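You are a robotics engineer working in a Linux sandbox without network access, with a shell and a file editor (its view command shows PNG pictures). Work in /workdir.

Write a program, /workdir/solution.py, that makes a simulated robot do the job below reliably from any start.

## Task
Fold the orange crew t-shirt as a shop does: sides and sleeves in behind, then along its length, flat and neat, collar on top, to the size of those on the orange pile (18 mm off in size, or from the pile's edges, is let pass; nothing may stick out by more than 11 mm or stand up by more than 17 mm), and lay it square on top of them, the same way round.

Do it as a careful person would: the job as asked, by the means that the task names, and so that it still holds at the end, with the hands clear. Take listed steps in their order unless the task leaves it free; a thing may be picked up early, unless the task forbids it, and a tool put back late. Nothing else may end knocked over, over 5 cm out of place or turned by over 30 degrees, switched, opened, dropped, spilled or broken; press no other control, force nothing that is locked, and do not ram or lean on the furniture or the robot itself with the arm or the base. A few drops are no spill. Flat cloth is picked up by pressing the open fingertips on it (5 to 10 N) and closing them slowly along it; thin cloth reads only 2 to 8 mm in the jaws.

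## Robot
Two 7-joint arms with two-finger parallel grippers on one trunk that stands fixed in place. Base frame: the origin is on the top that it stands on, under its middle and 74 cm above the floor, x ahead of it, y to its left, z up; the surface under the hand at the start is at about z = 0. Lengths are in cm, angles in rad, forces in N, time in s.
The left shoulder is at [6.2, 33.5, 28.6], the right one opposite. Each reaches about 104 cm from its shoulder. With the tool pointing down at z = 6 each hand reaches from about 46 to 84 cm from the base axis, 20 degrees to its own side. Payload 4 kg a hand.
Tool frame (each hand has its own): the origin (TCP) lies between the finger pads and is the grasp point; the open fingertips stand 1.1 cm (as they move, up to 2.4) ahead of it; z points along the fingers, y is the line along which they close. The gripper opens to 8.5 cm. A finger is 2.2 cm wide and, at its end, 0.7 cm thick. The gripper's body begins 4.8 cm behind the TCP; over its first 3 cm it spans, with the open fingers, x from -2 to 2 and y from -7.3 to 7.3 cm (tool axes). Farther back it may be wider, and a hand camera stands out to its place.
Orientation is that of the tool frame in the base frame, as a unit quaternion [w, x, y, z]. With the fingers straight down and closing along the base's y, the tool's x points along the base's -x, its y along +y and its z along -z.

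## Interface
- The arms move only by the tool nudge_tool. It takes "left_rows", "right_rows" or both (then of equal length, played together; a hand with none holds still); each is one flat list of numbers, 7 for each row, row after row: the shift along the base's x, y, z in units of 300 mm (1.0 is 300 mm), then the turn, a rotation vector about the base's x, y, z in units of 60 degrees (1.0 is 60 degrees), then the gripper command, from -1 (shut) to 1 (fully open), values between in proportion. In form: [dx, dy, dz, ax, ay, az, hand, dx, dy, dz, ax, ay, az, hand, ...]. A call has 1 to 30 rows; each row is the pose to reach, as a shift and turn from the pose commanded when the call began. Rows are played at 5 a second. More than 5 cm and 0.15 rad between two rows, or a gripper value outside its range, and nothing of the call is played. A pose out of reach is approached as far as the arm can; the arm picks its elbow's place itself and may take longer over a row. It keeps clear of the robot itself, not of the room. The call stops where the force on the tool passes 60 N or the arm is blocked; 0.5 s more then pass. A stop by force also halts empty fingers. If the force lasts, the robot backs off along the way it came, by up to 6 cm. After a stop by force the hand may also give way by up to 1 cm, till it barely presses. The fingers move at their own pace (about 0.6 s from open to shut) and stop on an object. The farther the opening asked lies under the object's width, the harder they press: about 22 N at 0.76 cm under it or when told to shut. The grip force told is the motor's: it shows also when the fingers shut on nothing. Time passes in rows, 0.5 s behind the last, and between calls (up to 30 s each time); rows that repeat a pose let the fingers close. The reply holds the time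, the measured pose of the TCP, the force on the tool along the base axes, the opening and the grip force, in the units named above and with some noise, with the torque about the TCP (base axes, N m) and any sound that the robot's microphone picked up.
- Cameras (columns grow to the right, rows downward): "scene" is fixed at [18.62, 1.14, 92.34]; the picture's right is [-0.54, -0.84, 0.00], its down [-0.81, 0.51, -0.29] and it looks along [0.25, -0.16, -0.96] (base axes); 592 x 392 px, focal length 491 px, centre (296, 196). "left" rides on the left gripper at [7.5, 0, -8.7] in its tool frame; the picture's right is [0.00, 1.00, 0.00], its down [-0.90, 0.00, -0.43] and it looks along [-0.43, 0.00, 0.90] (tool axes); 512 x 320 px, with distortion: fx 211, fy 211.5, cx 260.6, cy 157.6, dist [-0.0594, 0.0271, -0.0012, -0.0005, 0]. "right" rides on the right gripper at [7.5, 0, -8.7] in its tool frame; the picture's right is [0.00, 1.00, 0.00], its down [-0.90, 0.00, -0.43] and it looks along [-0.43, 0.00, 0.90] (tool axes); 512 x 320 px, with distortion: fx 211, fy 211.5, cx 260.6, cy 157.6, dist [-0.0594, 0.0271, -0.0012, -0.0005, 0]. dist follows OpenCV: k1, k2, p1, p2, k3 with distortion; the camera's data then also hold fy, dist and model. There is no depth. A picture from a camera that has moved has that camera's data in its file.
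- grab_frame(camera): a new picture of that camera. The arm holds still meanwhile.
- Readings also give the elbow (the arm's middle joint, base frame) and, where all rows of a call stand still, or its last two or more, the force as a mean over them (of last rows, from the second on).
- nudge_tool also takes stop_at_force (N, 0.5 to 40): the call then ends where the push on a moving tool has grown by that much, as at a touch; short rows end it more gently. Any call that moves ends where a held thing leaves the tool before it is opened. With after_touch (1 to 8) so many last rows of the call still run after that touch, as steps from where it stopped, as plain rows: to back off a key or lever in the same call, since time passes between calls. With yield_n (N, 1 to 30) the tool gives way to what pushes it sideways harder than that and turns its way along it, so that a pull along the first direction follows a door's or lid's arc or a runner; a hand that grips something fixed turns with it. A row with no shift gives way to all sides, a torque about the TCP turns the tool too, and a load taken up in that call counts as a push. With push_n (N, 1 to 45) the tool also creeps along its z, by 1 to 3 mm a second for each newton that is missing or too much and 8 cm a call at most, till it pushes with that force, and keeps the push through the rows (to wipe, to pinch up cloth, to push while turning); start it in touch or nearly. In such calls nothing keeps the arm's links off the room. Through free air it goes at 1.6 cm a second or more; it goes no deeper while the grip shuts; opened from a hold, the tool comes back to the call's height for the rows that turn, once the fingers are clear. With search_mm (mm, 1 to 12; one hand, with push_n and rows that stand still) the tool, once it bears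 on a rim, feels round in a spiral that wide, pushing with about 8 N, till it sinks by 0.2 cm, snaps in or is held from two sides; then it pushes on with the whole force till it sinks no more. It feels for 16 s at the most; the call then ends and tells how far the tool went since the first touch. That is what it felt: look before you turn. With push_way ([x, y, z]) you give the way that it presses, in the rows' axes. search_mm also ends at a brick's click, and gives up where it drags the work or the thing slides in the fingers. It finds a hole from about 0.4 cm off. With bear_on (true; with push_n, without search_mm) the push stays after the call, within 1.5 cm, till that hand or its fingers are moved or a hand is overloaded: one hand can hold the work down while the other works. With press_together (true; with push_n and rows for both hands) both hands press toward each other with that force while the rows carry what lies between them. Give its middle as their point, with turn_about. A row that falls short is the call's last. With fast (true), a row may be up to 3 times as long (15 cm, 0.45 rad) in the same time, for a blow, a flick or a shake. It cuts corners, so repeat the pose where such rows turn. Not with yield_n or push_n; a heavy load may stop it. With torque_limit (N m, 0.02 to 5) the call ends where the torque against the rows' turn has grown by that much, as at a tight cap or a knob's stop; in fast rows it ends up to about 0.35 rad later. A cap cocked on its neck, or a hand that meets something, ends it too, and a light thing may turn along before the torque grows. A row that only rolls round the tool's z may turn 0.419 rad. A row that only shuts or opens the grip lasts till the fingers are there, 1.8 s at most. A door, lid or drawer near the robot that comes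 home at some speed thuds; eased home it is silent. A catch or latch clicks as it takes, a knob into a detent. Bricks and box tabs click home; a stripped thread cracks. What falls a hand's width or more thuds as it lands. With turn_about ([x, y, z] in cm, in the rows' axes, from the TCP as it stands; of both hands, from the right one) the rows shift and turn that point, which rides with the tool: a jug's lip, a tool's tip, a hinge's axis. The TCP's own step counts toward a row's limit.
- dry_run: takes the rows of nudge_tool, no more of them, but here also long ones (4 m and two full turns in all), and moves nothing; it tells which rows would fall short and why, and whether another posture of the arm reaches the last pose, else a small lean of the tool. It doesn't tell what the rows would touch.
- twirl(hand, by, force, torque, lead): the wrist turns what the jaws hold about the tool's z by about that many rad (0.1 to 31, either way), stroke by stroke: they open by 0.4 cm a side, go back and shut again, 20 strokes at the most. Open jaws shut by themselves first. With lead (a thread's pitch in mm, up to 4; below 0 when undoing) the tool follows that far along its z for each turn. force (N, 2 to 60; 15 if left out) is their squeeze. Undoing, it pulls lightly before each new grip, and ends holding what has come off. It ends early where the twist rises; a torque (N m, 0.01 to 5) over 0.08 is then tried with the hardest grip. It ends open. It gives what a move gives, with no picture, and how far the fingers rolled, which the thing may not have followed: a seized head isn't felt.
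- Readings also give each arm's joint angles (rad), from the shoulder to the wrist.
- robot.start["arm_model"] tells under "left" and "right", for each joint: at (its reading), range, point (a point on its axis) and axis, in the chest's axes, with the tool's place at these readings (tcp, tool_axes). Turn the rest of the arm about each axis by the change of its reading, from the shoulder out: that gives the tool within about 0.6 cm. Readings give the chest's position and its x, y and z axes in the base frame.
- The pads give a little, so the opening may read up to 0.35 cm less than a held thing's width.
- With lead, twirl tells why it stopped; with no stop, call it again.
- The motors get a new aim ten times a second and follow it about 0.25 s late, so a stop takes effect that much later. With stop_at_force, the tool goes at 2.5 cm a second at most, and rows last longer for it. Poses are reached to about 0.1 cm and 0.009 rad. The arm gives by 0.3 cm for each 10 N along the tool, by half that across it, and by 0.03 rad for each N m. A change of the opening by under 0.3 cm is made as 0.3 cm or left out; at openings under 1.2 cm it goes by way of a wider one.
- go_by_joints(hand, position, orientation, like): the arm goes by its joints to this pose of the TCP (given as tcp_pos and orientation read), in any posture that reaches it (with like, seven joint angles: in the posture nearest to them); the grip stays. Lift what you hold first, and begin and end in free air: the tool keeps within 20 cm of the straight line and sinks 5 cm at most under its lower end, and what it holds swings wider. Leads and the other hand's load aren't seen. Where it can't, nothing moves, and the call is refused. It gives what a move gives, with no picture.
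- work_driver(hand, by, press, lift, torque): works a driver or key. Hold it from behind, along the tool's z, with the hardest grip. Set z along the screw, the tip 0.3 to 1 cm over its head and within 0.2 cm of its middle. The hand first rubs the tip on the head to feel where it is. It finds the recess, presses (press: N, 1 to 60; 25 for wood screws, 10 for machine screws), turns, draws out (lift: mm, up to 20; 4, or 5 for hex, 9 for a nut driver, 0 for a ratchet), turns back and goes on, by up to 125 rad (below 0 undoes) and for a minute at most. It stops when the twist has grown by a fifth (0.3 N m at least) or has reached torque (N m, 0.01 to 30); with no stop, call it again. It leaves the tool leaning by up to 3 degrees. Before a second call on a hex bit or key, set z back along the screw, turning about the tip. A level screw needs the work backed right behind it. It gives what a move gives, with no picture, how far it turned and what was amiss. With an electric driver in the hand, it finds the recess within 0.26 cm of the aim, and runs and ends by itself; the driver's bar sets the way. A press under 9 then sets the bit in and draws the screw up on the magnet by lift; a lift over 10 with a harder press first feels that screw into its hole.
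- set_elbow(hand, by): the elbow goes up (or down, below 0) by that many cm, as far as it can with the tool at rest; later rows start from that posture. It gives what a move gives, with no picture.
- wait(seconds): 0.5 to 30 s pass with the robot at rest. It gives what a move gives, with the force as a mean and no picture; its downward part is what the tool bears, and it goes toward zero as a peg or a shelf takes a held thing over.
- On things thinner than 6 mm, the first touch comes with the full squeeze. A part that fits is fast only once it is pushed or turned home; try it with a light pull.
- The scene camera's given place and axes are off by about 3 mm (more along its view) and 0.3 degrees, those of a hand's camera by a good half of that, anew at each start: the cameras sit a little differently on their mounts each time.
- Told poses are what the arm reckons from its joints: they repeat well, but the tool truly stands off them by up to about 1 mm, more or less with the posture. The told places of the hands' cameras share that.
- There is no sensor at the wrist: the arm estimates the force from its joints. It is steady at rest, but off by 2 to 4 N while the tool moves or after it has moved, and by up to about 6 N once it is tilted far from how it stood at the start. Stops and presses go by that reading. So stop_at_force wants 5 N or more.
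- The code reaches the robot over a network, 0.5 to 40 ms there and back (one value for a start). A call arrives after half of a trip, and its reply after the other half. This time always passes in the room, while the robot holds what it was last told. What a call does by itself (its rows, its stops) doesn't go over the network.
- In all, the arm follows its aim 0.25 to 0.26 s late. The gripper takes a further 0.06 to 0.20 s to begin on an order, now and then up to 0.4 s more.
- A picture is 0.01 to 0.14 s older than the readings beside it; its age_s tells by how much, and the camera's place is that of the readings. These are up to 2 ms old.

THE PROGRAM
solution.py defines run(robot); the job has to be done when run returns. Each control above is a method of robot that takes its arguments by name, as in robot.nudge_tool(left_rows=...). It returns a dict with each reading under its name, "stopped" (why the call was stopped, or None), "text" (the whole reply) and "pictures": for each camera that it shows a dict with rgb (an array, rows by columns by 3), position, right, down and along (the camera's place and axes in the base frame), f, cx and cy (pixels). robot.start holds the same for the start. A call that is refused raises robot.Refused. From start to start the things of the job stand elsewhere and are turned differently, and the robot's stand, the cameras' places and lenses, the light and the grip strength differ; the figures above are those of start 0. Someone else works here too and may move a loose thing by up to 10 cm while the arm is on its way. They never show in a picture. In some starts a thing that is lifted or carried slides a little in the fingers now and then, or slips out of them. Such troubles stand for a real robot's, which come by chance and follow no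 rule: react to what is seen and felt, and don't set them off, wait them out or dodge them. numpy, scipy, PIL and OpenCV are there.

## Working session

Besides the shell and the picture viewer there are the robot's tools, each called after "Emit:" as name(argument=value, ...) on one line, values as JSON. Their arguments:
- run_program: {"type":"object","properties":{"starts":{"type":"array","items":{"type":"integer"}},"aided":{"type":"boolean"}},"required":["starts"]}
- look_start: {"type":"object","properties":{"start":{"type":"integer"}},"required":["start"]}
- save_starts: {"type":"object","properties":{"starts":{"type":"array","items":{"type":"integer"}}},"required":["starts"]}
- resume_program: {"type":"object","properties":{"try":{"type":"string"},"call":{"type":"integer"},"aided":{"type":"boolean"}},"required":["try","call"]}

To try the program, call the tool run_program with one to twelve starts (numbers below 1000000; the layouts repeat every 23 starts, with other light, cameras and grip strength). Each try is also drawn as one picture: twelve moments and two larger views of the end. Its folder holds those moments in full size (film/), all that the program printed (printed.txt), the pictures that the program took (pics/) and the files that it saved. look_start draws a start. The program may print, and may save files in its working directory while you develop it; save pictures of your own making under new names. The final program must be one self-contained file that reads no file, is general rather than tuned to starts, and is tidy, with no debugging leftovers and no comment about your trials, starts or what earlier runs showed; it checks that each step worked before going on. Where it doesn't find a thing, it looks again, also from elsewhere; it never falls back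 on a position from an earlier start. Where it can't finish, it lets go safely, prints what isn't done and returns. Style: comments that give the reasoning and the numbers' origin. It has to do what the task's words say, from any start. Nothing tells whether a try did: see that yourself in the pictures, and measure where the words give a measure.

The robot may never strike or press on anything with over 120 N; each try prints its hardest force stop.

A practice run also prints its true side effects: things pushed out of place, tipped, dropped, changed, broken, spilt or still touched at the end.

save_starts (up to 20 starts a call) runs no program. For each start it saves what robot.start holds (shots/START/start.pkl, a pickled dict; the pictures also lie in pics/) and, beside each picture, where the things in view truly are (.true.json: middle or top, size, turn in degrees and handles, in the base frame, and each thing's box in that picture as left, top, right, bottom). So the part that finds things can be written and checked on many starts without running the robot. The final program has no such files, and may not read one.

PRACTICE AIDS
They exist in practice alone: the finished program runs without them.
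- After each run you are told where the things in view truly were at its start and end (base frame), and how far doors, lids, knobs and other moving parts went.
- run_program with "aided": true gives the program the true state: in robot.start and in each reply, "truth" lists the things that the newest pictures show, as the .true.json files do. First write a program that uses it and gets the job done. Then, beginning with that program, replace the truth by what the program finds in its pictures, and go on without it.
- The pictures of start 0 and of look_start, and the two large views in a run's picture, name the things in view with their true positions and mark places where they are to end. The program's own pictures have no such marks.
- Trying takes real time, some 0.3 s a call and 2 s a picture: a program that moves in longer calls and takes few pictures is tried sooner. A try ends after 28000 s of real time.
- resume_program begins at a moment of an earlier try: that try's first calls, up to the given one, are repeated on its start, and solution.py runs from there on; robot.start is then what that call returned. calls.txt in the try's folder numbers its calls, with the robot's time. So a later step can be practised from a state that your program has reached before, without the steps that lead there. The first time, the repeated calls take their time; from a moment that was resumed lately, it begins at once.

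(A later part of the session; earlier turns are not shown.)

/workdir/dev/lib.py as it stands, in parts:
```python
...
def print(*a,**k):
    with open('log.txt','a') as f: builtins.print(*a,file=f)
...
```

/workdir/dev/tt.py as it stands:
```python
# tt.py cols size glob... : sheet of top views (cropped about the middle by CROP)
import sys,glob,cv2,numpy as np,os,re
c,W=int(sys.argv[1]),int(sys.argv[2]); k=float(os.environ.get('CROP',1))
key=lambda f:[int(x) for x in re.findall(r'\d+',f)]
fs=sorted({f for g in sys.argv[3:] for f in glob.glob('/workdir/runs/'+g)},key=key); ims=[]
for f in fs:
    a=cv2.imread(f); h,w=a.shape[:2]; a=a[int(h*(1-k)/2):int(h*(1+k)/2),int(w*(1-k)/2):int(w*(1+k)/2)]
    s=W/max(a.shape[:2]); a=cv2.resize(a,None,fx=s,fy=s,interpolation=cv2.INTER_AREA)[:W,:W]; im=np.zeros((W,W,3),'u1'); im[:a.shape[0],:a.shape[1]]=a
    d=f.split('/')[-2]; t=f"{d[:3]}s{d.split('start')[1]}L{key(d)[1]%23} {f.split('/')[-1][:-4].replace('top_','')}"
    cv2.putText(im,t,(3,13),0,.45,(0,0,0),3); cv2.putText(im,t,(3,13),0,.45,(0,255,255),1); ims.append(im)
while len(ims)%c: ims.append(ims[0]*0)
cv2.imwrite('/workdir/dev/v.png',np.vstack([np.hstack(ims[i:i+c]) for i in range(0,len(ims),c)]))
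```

View /workdir/dev/v1.png

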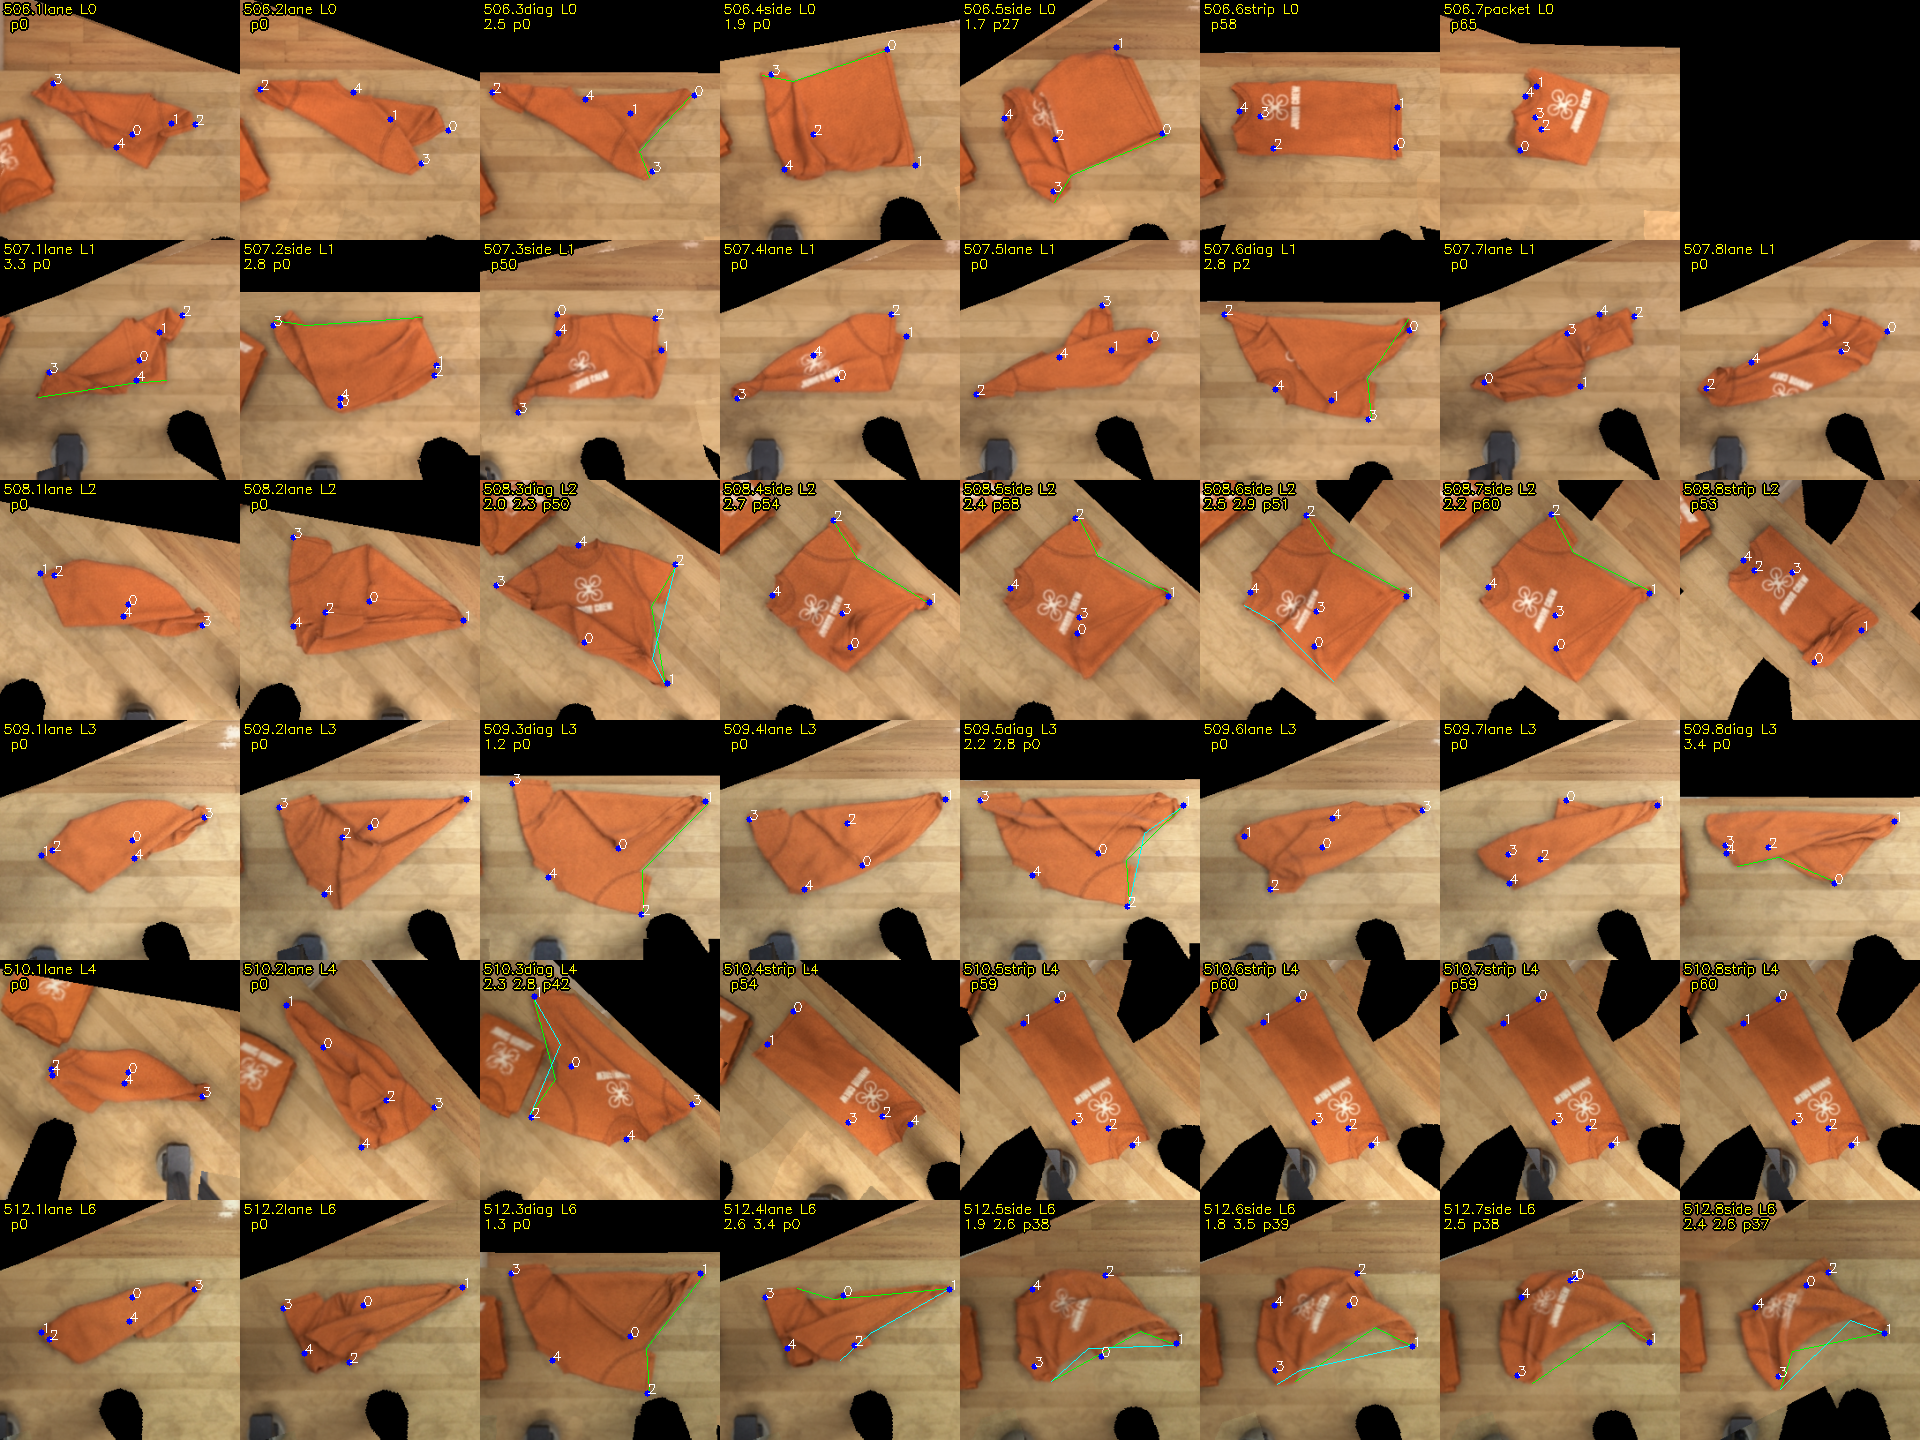

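View /workdir/dev/v.png

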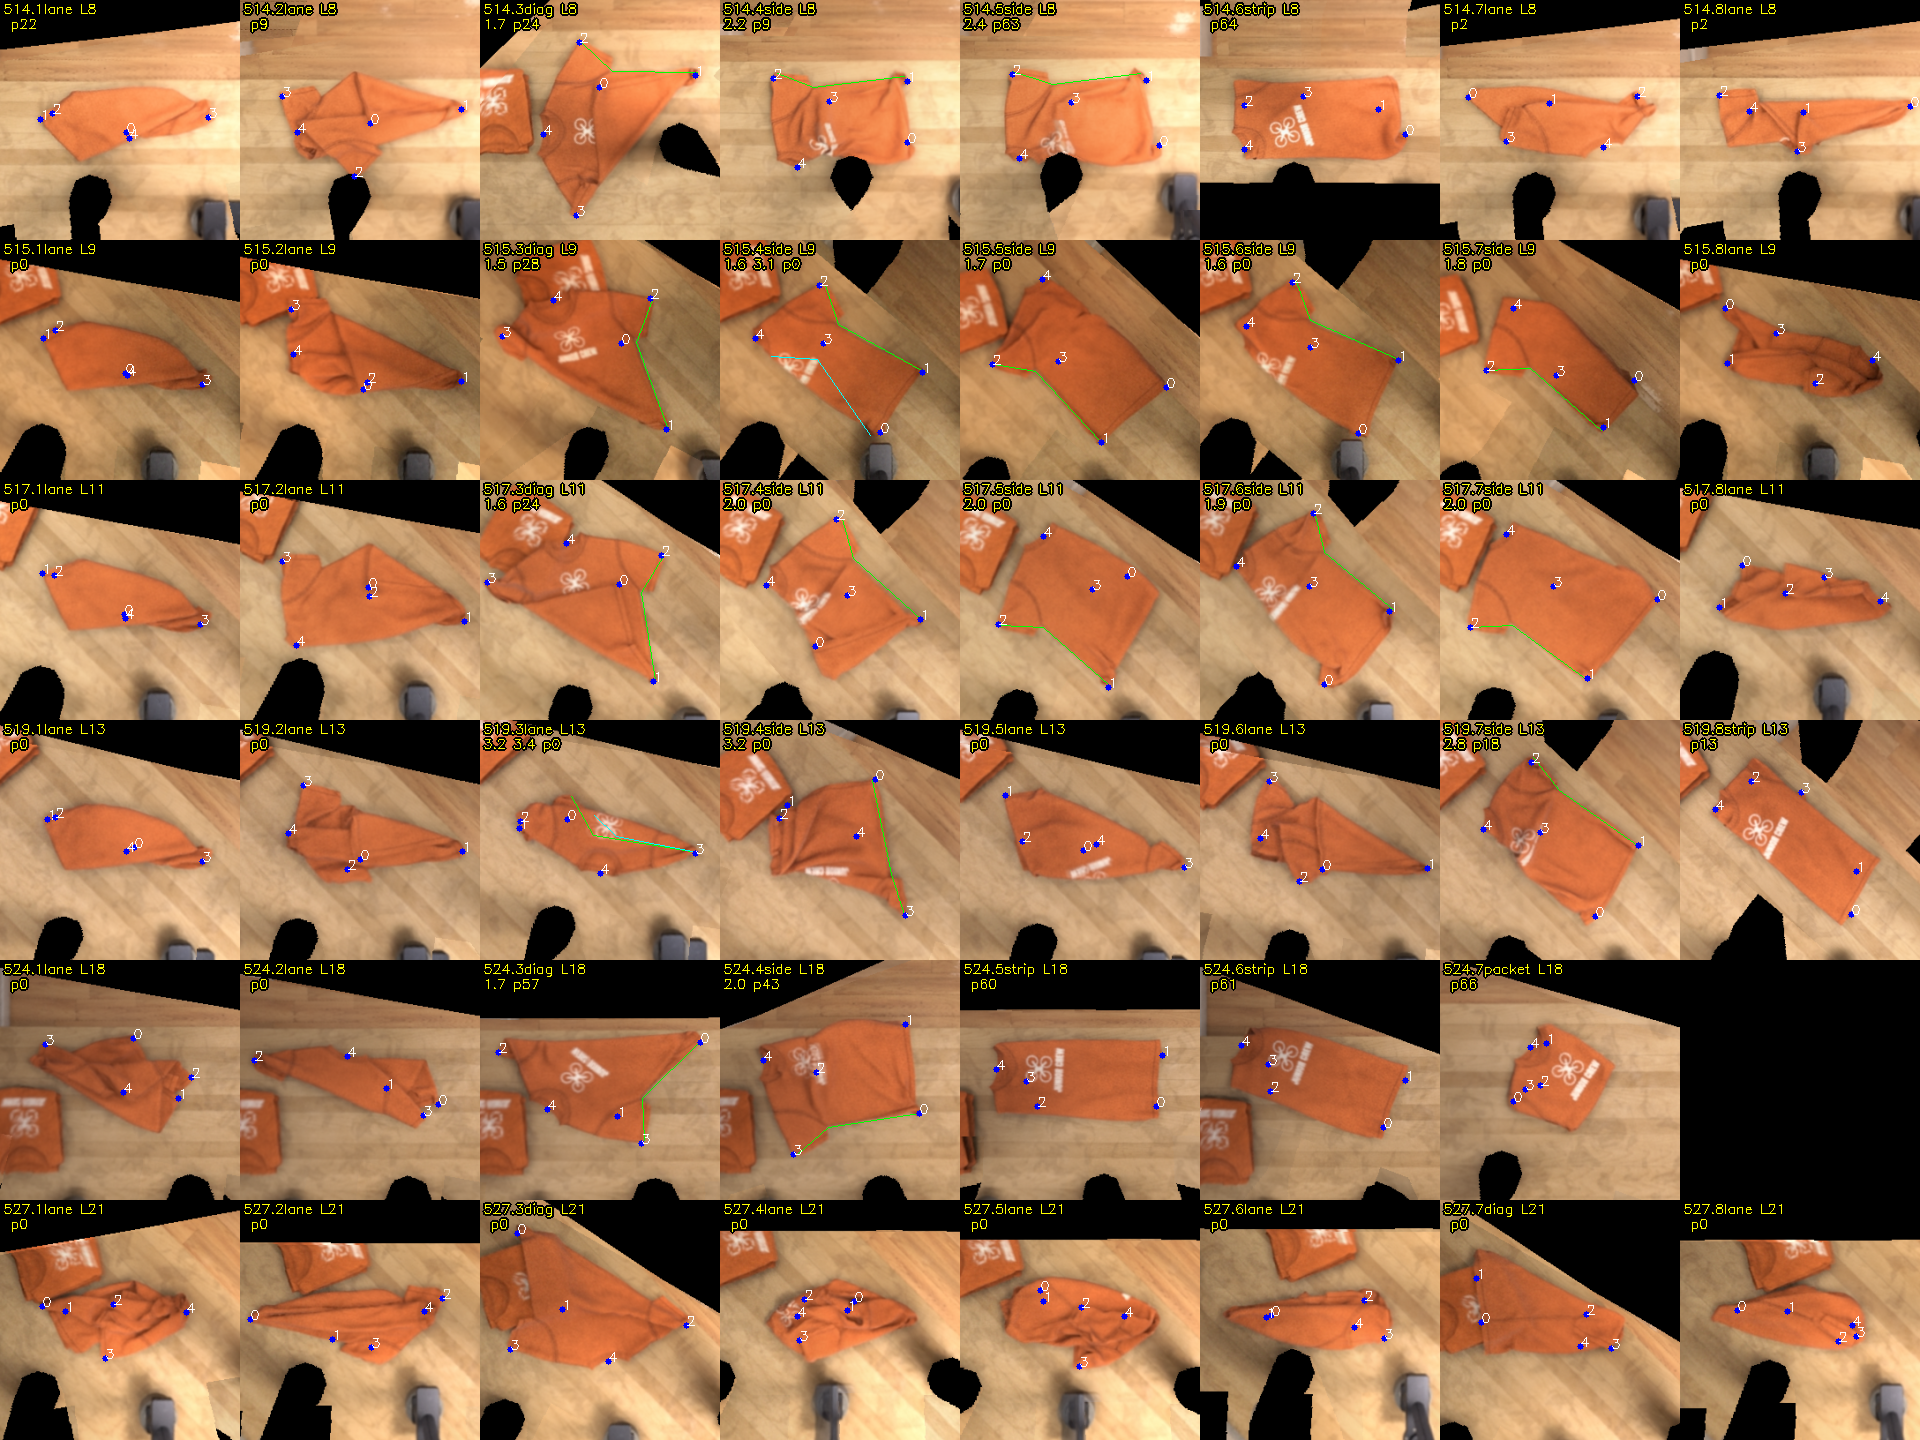

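```bash
cd /workdir && ls runs | grep -v '_start[0-9]\{3\}$' | tr '\n' ' '; ls runs/027_start60 runs/061_start506; python3 -c "
import json;d=json.load(open('shots/0/pics/000_scene.true.json'))
for t in d['things']: print(t)
"; for r in 050_start60 058_start469 058_start474 061_start506 061_start524; do echo $r; tail -4 runs/$r/log.txt | cut -c1-260; tail -2 runs/$r/calls.txt | cut -c1-150; done
```

```text
003_start0 004_start0 005_start0 005_start19 005_start3 006_start0 006_start23 006_start46 006_start69 006_start92 007_start10 007_start14 007_start2 007_start3 007_start4 007_start5 007_start6 007_start8 008_start0 008_start23 008_start46 008_start69 008_start92 009_start14 009_start37 009_start60 009_start83 012_start60 013_start60 014_start60 015_start60 016_start60 017_start60 018_start60 019_start60 020_start60 021_start60 022_start60 025_start60 026_start60 027_start60 028_start60 029_start60 030_start60 031_start60 032_start60 033_start60 034_start60 035_start60 036_start60 037_start60 038_start60 039_start60 040_start60 041_start60 042_start60 043_start60 044_start60 045_start60 046_start60 047_start60 048_start60 049_start60 050_start60 051_start60 052_start60 053_start60 054_start60 055_start60 056_start60 057_start60 059_start14 runs/027_start60:
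calls.txt
film
film.png
log.txt
pics
pics.pkl
printed.txt
solution.py
top_01_p0.png
top_02_end.png

runs/061_start506:
calls.txt
film
film.png
log.txt
pics
pics.pkl
plan_02_lay.png
plan_04_lay.png
plan_06_lay.png
plan_08_lay.png
plan_10_lay.png
plan_12_lay.png
plan_14_tuck.png
printed.txt
solution.py
states.pkl
top_01_heap.png
top_03_lane.png
top_05_lane.png
top_07_diag.png
top_09_side.png
top_11_side.png
top_13_strip.png
top_15_packet.png
{'name': 'orange crew t-shirt', 'centre': [42.4, -1.8, 3.0], 'corners': [[51.8, -11.2, 1.5], [43.3, 8.8, 1.3], [31.0, 1.8, 0.6], [42.4, -11.8, 0.9]], 'top_z': 8.8, 'own_corners': [[50.2, -3.7, 0.2], [43.5, 1.1, 0.5], [43.5, 6.8, 0.1], [48.0, -10.6, 0.1]], 'lies_open': 0.18, 'neck': [32.5, 0.6, 0.9], 'box': [193, 160, 294, 287]}
{'name': 'folded orange t-shirt', 'centre': [31.6, 28.5, 3.1], 'size': [21.5, 24.4, 2.1], 'yaw': 113.0, 'tilt': 0, 'foot_top_z': [2.1, 4.1], 'box': [39, 301, 209, 392]}
{'name': 'folded orange t-shirt', 'centre': [30.8, 27.5, 1.0], 'size': [21.5, 24.4, 2.1], 'yaw': 111.0, 'tilt': 0, 'foot_top_z': [-0.2, 2.2], 'box': [135, 297, 216, 392]}
050_start60
SEE packeta area 519 print 64 unseen 0.0 centre [ 36.8 -14.5]
WID 24.75 [[25.9, 46.6], [26.1, 47.4], [26.1, 47.6], [25.9, 47.9], [25.6, 48.4]] [20.7, 21.3, 21.5, 22.0, 22.8]
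#36 wait  t=270.1 real=1 l:[31.2, -0.0, 35.1] F[0.7, 1.4, -1.3] o8.48 r:[42.8, -24.0, 35.0] F[-0.1, 2.2, 1.3] o8.53 
END real 251 sim 270.1
114 268.7 s grab_frame
115 270.1 s wait
058_start469
#145 pic[27] right  [[29.8, 9.5, 0.7], [39.9, 14.6, 1.3], [36.2, 8.0, 0.6], [39.2, 10.0, 1.7]] [38.5, 16.4, 0.2] 0.3 3.8
SEE packet area 506 print 51 unseen 0.0 centre [40.3  5.4]
#146 wait  t=344.1 real=1 l:[45.7, 19.2, 35.0] F[-0.3, -1.2, -1.2] o8.51 r:[35.8, -5.4, 35.1] F[-0.9, 0.5, 0.4] o8.51 
END real 1528 sim 344.1
145 342.8 s grab_frame
146 344.1 s wait
058_start474
#139 pic[29] right  [[35.4, 1.2, 0.2], [23.7, -2.5, 1.6], [29.1, -0.4, 1.6], [23.9, 3.0, 1.4]] [31.5, -4.5, 0.2] 0.28 4.1
SEE packet area 511 print 48 unseen 0.0 centre [25.7  5.8]
#140 wait  t=300.9 real=1 l:[20.8, 16.0, 35.0] F[-0.3, 0.5, -1.5] o8.53 r:[31.9, -8.0, 35.1] F[0.6, 1.8, -0.1] o8.53 
END real 1162 sim 300.9
139 299.6 s grab_frame
140 300.9 s wait
061_start506
#142 pic[29] right  [[36.6, -36.5, 1.4], [54.7, -41.0, 0.8], [42.6, -42.3, 0.5], [45.8, -40.6, 1.4]] [51.9, -38.0, 0.2] 0.3 4.2
SEE packet area 532 print 66 unseen 0.0 centre [ 45.4 -47.7]
#143 wait  t=309.6 real=1 l:[34.3, -21.3, 47.5] F[0.7, -2.7, -1.5] o8.47 r:[36.7, -52.9, 48.0] F[-1.8, 0.4, -0.7] o8.53 
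END real 1344 sim 309.6
142 308.3 s grab_frame
143 309.6 s wait
061_start524
#137 pic[27] right  [[25.8, -36.4, 0.8], [42.0, -45.6, 0.8], [30.1, -44.0, 0.6], [29.1, -39.7, 1.0]] [40.9, -41.2, 0.2] 0.33 4.2
SEE packet area 576 print 66 unseen 0.0 centre [ 31.9 -49.4]
#138 wait  t=315.3 real=1 l:[27.6, -24.1, 47.6] F[-0.6, 1.0, -0.7] o8.48 r:[22.5, -52.8, 48.0] F[-0.4, -0.2, -1.7] o8.48 
END real 1295 sim 315.3
137 314.0 s grab_frame
138 315.3 s wait
```

View /workdir/runs/027_start60/film.png

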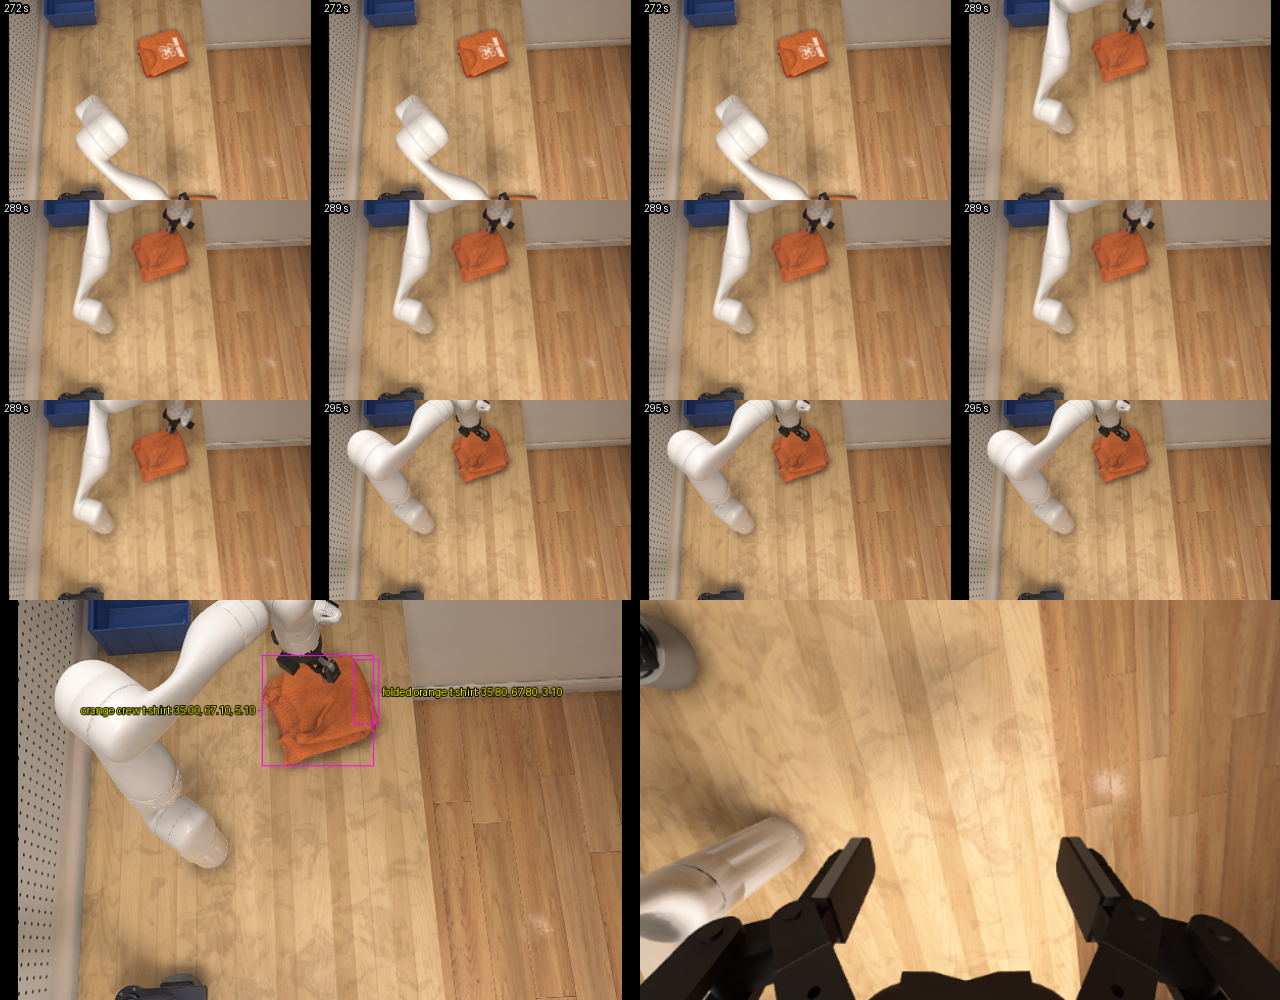

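```bash
cd /workdir && python3 dev/tt.py 5 380 '050_start60/top_*packet*' '058_start469/top_*packet*' '058_start474/top_*packet*' '061_start506/top_*packet*' '061_start524/top_*packet*' '027_start60/top_*' '061_start506/top_*strip*' '061_start524/top_*strip*'; grep -v '^#' runs/061_start524/log.txt | cut -c1-220 | tail -22
```

```text
NOTE lay ('right', 'left') [50.0, -16.0] -90 0 34.0 1.3 1.21 0.95 cpu 53
SEE diag area 1037 print 58 unseen 0.0 centre [ 39.6 -17.2]
NOTE flanks [1.8, 9.0, 9.0] cpu 53
NOTE ready [0.4, 1.4, 47.0] cpu 53
NOTE no the shirt's side is not flat cpu 53
NOTE lay ('left', 'right') [24.0, -26.0] 110 -160 18 1.59 1.13 0.43 cpu 56
NOTE length 57.19 cpu 56
SEE side area 1185 print 43 unseen 0.0 centre [ 39.  -20.6]
NOTE flanks [2.1, 9.0, 9.0] cpu 57
NOTE ready [0.5, 0.2, 41.0] cpu 57
NOTE lay ('left', 'right') [30.0, -26.0] 90 180 -6 3.33 3.24 3.07 cpu 57
NOTE length 48.62 cpu 57
SEE strip area 1004 print 60 unseen 0.0 centre [ 38.9 -26.2]
WID 46.9 [[-11.6, 10.7], [-11.1, 11.4], [-11.2, 11.3], [-11.1, 11.2], [-10.9, 10.9], [-10.7, 10.5], [-10.3, 10.5], [-10.2, 10.4], [-9.8, 10.3]] print [31.1 -2.4]
NOTE stay None 4.72 cpu 58
NOTE slide ('left', 'right') [3.1, 10.9] -18.15 4.85 4.72 cpu 58
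SEE strip area 986 print 61 unseen 0.0 centre [ 41.3 -15.7]
WID 46.9 [[-11.4, 10.5], [-11.2, 11.4], [-11.3, 11.5], [-11.1, 11.3], [-11.1, 11.0], [-10.8, 10.6], [-10.6, 10.3], [-9.7, 10.4], [-8.2, 10.5]] print [31.1 -2.6]
NOTE stay 4.98 4.72 cpu 59
NOTE tuck ['right', 'left'] [34.2, -36.8] 71 4.98 cpu 59
SEE packet area 576 print 66 unseen 0.0 centre [ 31.9 -49.4]
END real 1295 sim 315.3
```

View /workdir/dev/v.png

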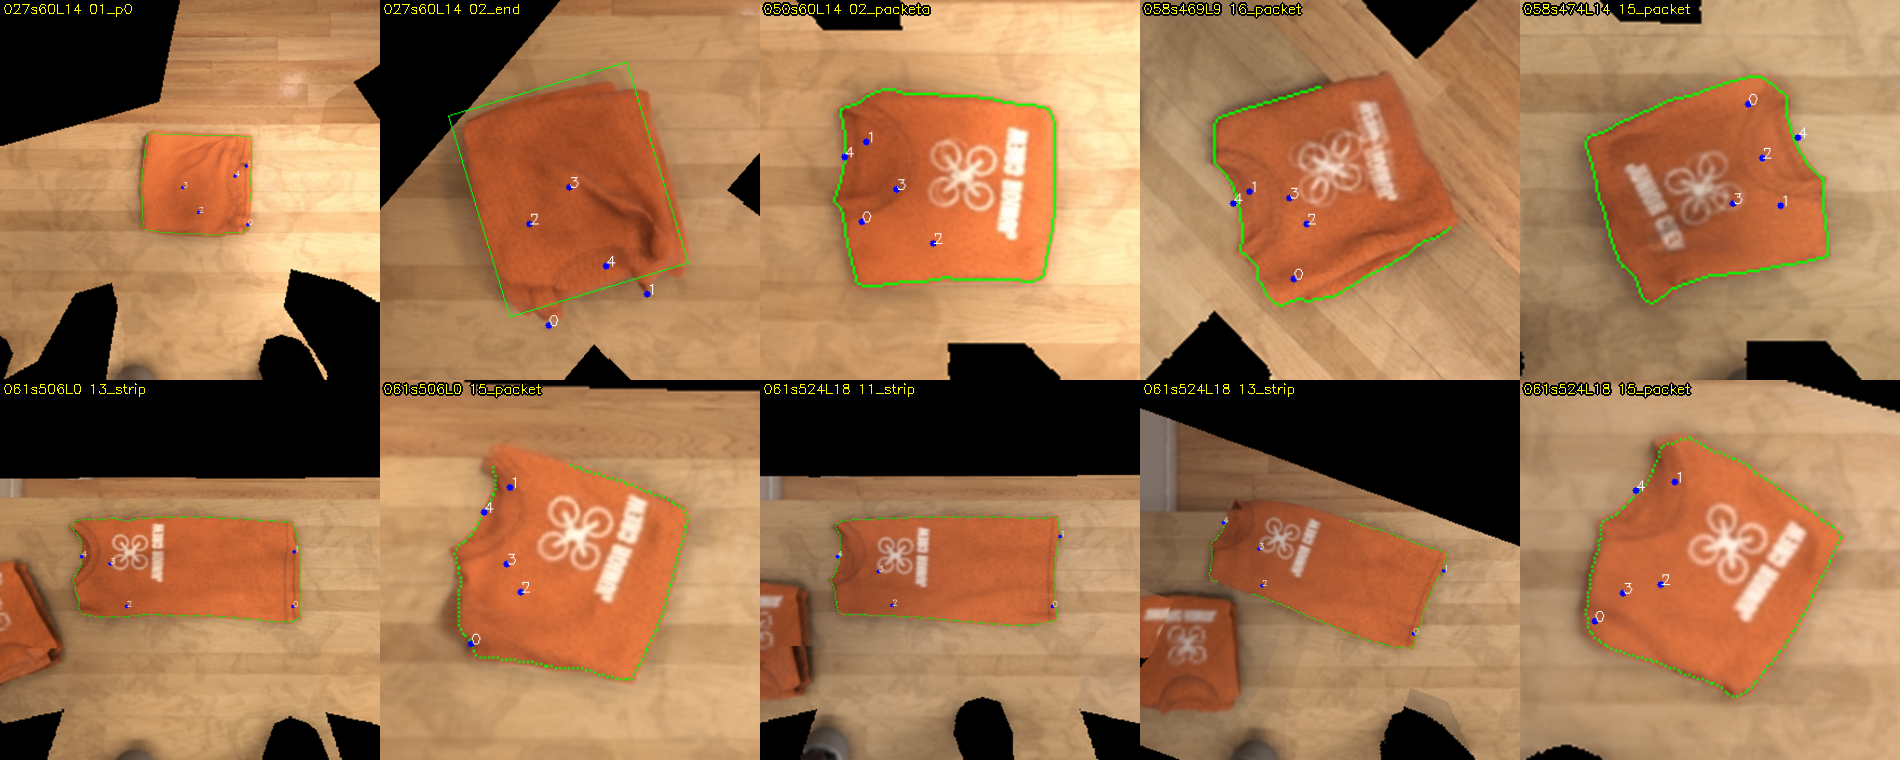

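```bash
cd /workdir && for r in runs/05[0-9]_* runs/06[01]_*; do if grep -q '^WID' $r/log.txt; then echo $r; grep -B12 '^WID' $r/log.txt | grep -E 'ready|^WID' | cut -c1-230 | head -4; fi; done; cat dev/exp10.py dev/exp11.py
```

```text
runs/050_start60
WID -5.0 43.25 [[27.6, 46.9], [26.9, 46.9], [27.4, 46.9], [27.4, 46.4], [26.6, 45.4]] [19.3, 20.0, 19.5, 19.0, 18.8]
WID 24.75 [[25.9, 46.6], [26.1, 47.4], [26.1, 47.6], [25.9, 47.9], [25.6, 48.4]] [20.7, 21.3, 21.5, 22.0, 22.8]
runs/051_start60
WID -5.25 42.75 [[27.6, 46.9], [27.9, 46.6], [28.6, 46.1], [26.1, 45.6], [27.9, 44.4]] [19.3, 18.7, 17.5, 19.5, 16.5]
WID 25.0 [[27.4, 45.9], [25.6, 46.4], [26.4, 47.1], [26.1, 47.6], [25.9, 48.1]] [18.5, 20.8, 20.7, 21.5, 22.2]
runs/052_start60
WID -5.5 42.5 [[29.1, 47.1], [28.9, 47.1], [29.4, 46.9], [26.9, 46.1], [28.9, 44.9]] [18.0, 18.2, 17.5, 19.2, 16.0]
WID 25.25 [[28.1, 46.6], [26.1, 47.4], [27.1, 48.1], [26.9, 48.6], [26.6, 48.9]] [18.5, 21.3, 21.0, 21.7, 22.3]
runs/053_start60
WID -5.25 42.75 [[27.6, 47.4], [27.6, 46.9], [28.4, 46.4], [26.4, 45.9], [27.9, 44.6]] [19.8, 19.3, 18.0, 19.5, 16.7]
WID 24.75 [[26.9, 45.9], [27.1, 46.4], [26.6, 46.9], [27.1, 47.4], [27.1, 48.1]] [19.0, 19.3, 20.3, 20.3, 21.0]
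runs/058_start469
WID 47.4 [[-9.8, 10.3], [-9.9, 10.0], [-10.2, 10.0], [-10.3, 10.1], [-10.2, 10.2], [-10.3, 10.3], [-10.3, 10.2], [-10.3, 10.6], [-10.0, 10.9]] print [32.1 -1.1]
WID 47.2 [[-10.0, 10.1], [-10.0, 9.8], [-9.7, 9.8], [-9.9, 9.8], [-10.2, 10.0], [-10.2, 10.1], [-10.5, 10.2], [-10.2, 10.6], [-9.9, 10.9]] print [31.9 -1.1]
runs/058_start474
WID 49.4 [[-11.0, 10.9], [-11.1, 10.9], [-10.8, 11.1], [-10.8, 10.9], [-10.5, 10.7], [-10.3, 10.4], [-10.4, 10.1], [-10.4, 10.4], [-10.3, 10.1]] print [32.6  0.5]
runs/061_start506
WID 47.7 [[-10.2, 11.0], [-10.3, 10.7], [-10.7, 10.3], [-10.6, 10.2], [-10.7, 10.1], [-10.5, 10.3], [-10.1, 10.1], [-9.5, 10.8], [-9.6, 10.9]] print [32.9 -3. ]
runs/061_start508
WID 40.8 [[-11.4, 9.3], [-10.7, 11.6], [-10.4, 10.1], [-10.2, 10.6], [-10.3, 10.3], [-10.4, 10.3], [-10.5, 10.4], [-10.6, 10.5], [0.0, 0.0]] print [25.1 -0.1]
runs/061_start510
WID 47.1 [[-10.5, 10.7], [-10.4, 10.6], [-10.4, 10.2], [-9.8, 9.6], [-9.7, 9.5], [-9.6, 9.8], [-9.6, 9.8], [-9.6, 9.6], [-9.9, 9.3]] print [30.   1.8]
WID 47.1 [[-10.7, 10.7], [-10.6, 10.6], [-10.4, 10.3], [-9.9, 9.9], [-9.6, 9.6], [-9.6, 9.7], [-9.7, 9.7], [-9.7, 9.6], [-10.0, 9.2]] print [30.4  1.6]
WID 47.0 [[-10.8, 10.6], [-10.6, 10.6], [-10.4, 10.3], [-9.9, 10.0], [-9.6, 9.7], [-9.6, 9.8], [-9.7, 9.7], [-9.7, 9.5], [-10.0, 9.1]] print [30.3  1.7]
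WID 47.0 [[-10.7, 10.7], [-10.7, 10.6], [-10.5, 10.3], [-9.9, 10.0], [-9.6, 9.7], [-9.6, 9.8], [-9.7, 9.7], [-9.7, 9.5], [-9.9, 9.1]] print [30.3  1.7]
runs/061_start514
WID 47.7 [[-11.0, 10.2], [-11.1, 11.7], [-10.9, 11.3], [-10.8, 11.0], [-10.6, 10.7], [-10.7, 10.6], [-10.5, 10.5], [-10.9, 10.7], [-11.4, 10.8]] print [30.8  2.6]
runs/061_start519
WID 50.6 [[-2.0, 8.4], [-12.4, 9.3], [-10.9, 10.0], [-10.0, 10.6], [-9.3, 11.1], [-8.4, 10.2], [-7.5, 3.7], [-6.6, 13.5], [-6.0, 14.6]] print [32.   0.8]
runs/061_start524
WID 46.9 [[-11.6, 10.7], [-11.1, 11.4], [-11.2, 11.3], [-11.1, 11.2], [-10.9, 10.9], [-10.7, 10.5], [-10.3, 10.5], [-10.2, 10.4], [-9.8, 10.3]] print [31.1 -2.4]
WID 46.9 [[-11.4, 10.5], [-11.2, 11.4], [-11.3, 11.5], [-11.1, 11.3], [-11.1, 11.0], [-10.8, 10.6], [-10.6, 10.3], [-9.7, 10.4], [-8.2, 10.5]] print [31.1 -2.6]
def film(j,h='scene'):
    p=j.rig.picture(h); j.frames.append(cv2.resize(p.rgb,(453,300),interpolation=cv2.INTER_AREA)); cv2.imwrite('top_00_film.png',np.hstack(j.frames)[:,:,::-1])
def carry(j,holds,paths,way,along=None,check=False):
    def build(i):
        B={}
        for h,H,P in zip(orders[i],holds,paths):
            B[h]=[(price,poses+[j.carry_pose(h,np.array(p,float),H.closing(0)*n[1],np.array(n[2])+(way*l if np.ndim(l)==0 else l),along) for p,l in P],n) for price,poses,n in j.pinch_ways(h,H)]
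        return B
    orders=list(itertools.permutations(HANDS,len(holds))); i,plan=j.rig.choose([0,0],build); log('NOTE',orders[i],plan.cost)
    j.pinch(plan,dict(zip(orders[i],holds)),check); return plan
def zlay(j,vs,vh,Hs,Hh,X=49.,Y=18.,less=1.):
    g=j.rig; holds=[Hold((47-vs,21.6-(vs-10.8)*.5),(0,1),1.8,4.,(1,0)),Hold((47.9-vh,-22.6),(0,-1),1.8,4.,(1,0))]; way=np.array([1.,0])
    def P(y,H):
        W=H-less; X_=X-(Hh-H)/2
        return [((36,y*.95,12),0),((28,y*.95+Y/2,36),0),((22,y*.95+Y,42),0),((X_-10,y+Y,H+4),0),((X_,y+Y,H+2.4),0),((X_-4,y+Y,H+1),0),((X_-W*.6,y+Y,H*.5+2.4),10),((X_-W,y+Y,3.6),20),((X_-W-4,y+Y,5),20),((X_-W-4,y+Y,14),10)]
    plan=carry(j,holds,[P(20.,Hs),P(-20.,Hh)],way,way,True)
    g.move(*(plan.leg(k) for k in(2,3,4))); w=(j.stretch(46,1.)-1.5-40)/2
    L=[{h:(plan.poses[h][k][0]+[0,w*sg,0],plan.poses[h][k][1]) for h,sg in zip(HANDS,(1,-1))} for k in range(5,12)]
    g.move(*L[:5]); j.let_go(L[5:])
def widths(cloth,ys):
    xy=cloth.view.grid.xy[cloth.mask]; return [np.round([xy[abs(xy[:,1]-y)<.6,0].min()-.12,xy[abs(xy[:,1]-y)<.6,0].max()+.12],1).tolist() for y in ys]
def tuck(j,c,y0,pts=((9,15),(18,22),(28,17),(39,7)),w=8.,lean=15,zl=4.2,xs=(7.3,-7.3),roll=0):
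    g=j.rig; T=pts[-1][0]
    holds=[Hold((c+x,y0),(0,1),0,w,(0,1),splays=[(-np.sign(x)*l,0) for l in(-8,4,16,26)]) for x in xs]
    P=lambda x:[((c+x,y0,5.5),0)]+[((c+x,y0-a,b),np.array([-np.sign(x)*roll*(b>10),0])) for a,b in pts]+[((c+x,y0-T-3,zl),lean),((c+x,y0-T-7,zl+1.5),lean),((c+x,y0-T-7,14),0)]
    plan=carry(j,holds,[P(x) for x in xs],np.array([0,1.])); n=3+len(pts)
    g.move(*(plan.leg(k) for k in range(2,n+1))); j.let_go([plan.leg(n+1),plan.leg(n+2)])
def strip_and_tuck(j,v,**k):
    cl=j.see_shirt(np.array([37,18.]),name='strip'+v,height=45); xy=cl.view.grid.xy[cl.mask]; lo,hi=np.percentile(xy[:,1],[.3,99.7])
    W=widths(cl,lo+np.array([2,12,24,33,41])); log('WID',lo,hi,W,[round(b-a,1) for a,b in W])
    tuck(j,np.mean(W[2]),(lo+hi)/2-.4,**k)
    cl=j.see_shirt(np.array([37,-12.]),name='packet'+v,height=45); xy=cl.view.grid.xy[cl.mask]; lo,hi=np.percentile(xy[:,1],[.3,99.7])
    W=widths(cl,lo+np.array([2,7,12,16,19])); log('WID',hi-lo,W,[round(b-a,1) for a,b in W])

def tuck2(j,c,y0,path,w=8.,xs=(7.,-7.)):
    # path: (x,y,z,turn,lean)
    g=j.rig
    holds=[Hold((c+x,y0),(0,1),0,w,(0,1),splays=[(-np.sign(x)*l,0) for l in(-8,4,16,26)]) for x in xs]
    def build(i):
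        B={}
        for h,H,x in zip(orders[i],holds,xs):
            B[h]=[(price,poses+[j.carry_pose(h,at(np.array([c+dx,y0+dy])+turned((x,0),t),z),turned(H.closing(0)*n[1],t),turned(np.array(n[2])+(0,l),t)) for dx,dy,z,t,l in path],n) for price,poses,n in j.pinch_ways(h,H)]
        return B
    orders=list(itertools.permutations(HANDS,2)); i,plan=g.choose([0,0],build); log('NOTE',orders[i],plan.cost)
    j.pinch(plan,dict(zip(orders[i],holds)),False); n=len(path)
    g.move(*(plan.leg(k) for k in range(2,n))); j.let_go([plan.leg(n),plan.leg(n+1)])
def body(robot):
    v=variant(); j=resumed(robot); g=j.rig; j.frames=[]; j.measure_pile=lambda *a:0
    end=lambda x,y,t:[(*(np.array([x,y])+turned((0,-a),t)),z,t,l) for a,z,l in((0,17,0),(11,7,0),(14,4.2,15),(18,5.7,15),(18,14,0))]
    P={'a':[(0,0,6,0,0),(0,0,28,0,0),(0,8,28,0,0),(0,0,28,0,0)]+end(0,-14,0),
       'b':[(0,0,6,0,0),(0,-4,28,0,0),(-8,-12,28,45,0),(-15,-19,28,90,0)]+end(-1,-19,90),
       'c':[(0,0,6,0,0),(0,-1,17,0,0),(0,-6,23,0,0)]+end(0,-15,0),
       'd':[(0,0,6,0,0),(0,-9,15,0,0),(0,-18,21,0,0)]+end(0,-28,0)}[v]
    tuck2(j,37.15,18.7,P,*([6.,(6.3,-6.3)] if v=='d' else []))
    cl=j.see_shirt(np.array([37.15+P[-3][0],18.7+P[-3][1]])+turned((0,11),P[-1][3]),name='packet'+v,height=45)
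    robot.wait(seconds=.5)
def dry(g,h,p1,r1,n=20):
    p0,r0=g.aim[h]; rows=[]
    for f in np.arange(1,n+1)/n: rows+=[*((p1-p0)*f/30),*(turn_between(r0,r1)*f/(np.pi/3)),1]
    r=g.robot.robot.dry_run(**{h+'_rows':[float(x) for x in rows]}); log('DRY',h,p0.round(),p1.round(),[k for k in r if k not in('text',)][:8],r['text'][:700])
    q=g.joints(h); out=[]
    for f in np.arange(1,n+1)/n:
        q=g.arms[h].follow(q,(p0+(p1-p0)*f)[None],(Rotation.from_rotvec(turn_between(r0,r1)*f).as_matrix()@r0)[None],3); s=g.arms[h].spheres(q)
        d=norm(s[0,4:,:2]-[0,0])-RADII[4:]; out.append(f'{g.strain(h,q,s)[0]:.1f}/{g.crowding(s,g.spheres(OTHER[h]))[0]:.1f}/{d.min():.0f}#{d.argmin()+4}')
    log(*out)
def body(robot):
    j=Hands(robot); g=j.rig; g.take_up({h:g.rests(h)[2] for h in HANDS})
    for h,p0,p1 in(('left',(35,-5,54),(0,-16,54)),('left',(30,10,54),(-10,0,54)),('right',(20,13,30),(-10,0,30)),('right',(30,0,45),(0,0,45)),('left',(30,0,20),(0,0,20)),('right',(25,-5,20),(5,25,20))):
        p0,p1=np.array(p0,float),np.array(p1,float); c=-left_of(g.arms[h].outward(p0)); _,r=j.carry_pose(h,p0,c)
        try:
            g.take_up({h:g.arms[h].postures(p0[None],r[None],np.zeros(1))[0],OTHER[h]:g.rests(OTHER[h])[2]}); dry(g,h,p1,j.carry_pose(h,p1,c)[1])
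        except Trouble as w: log('no',w)
```

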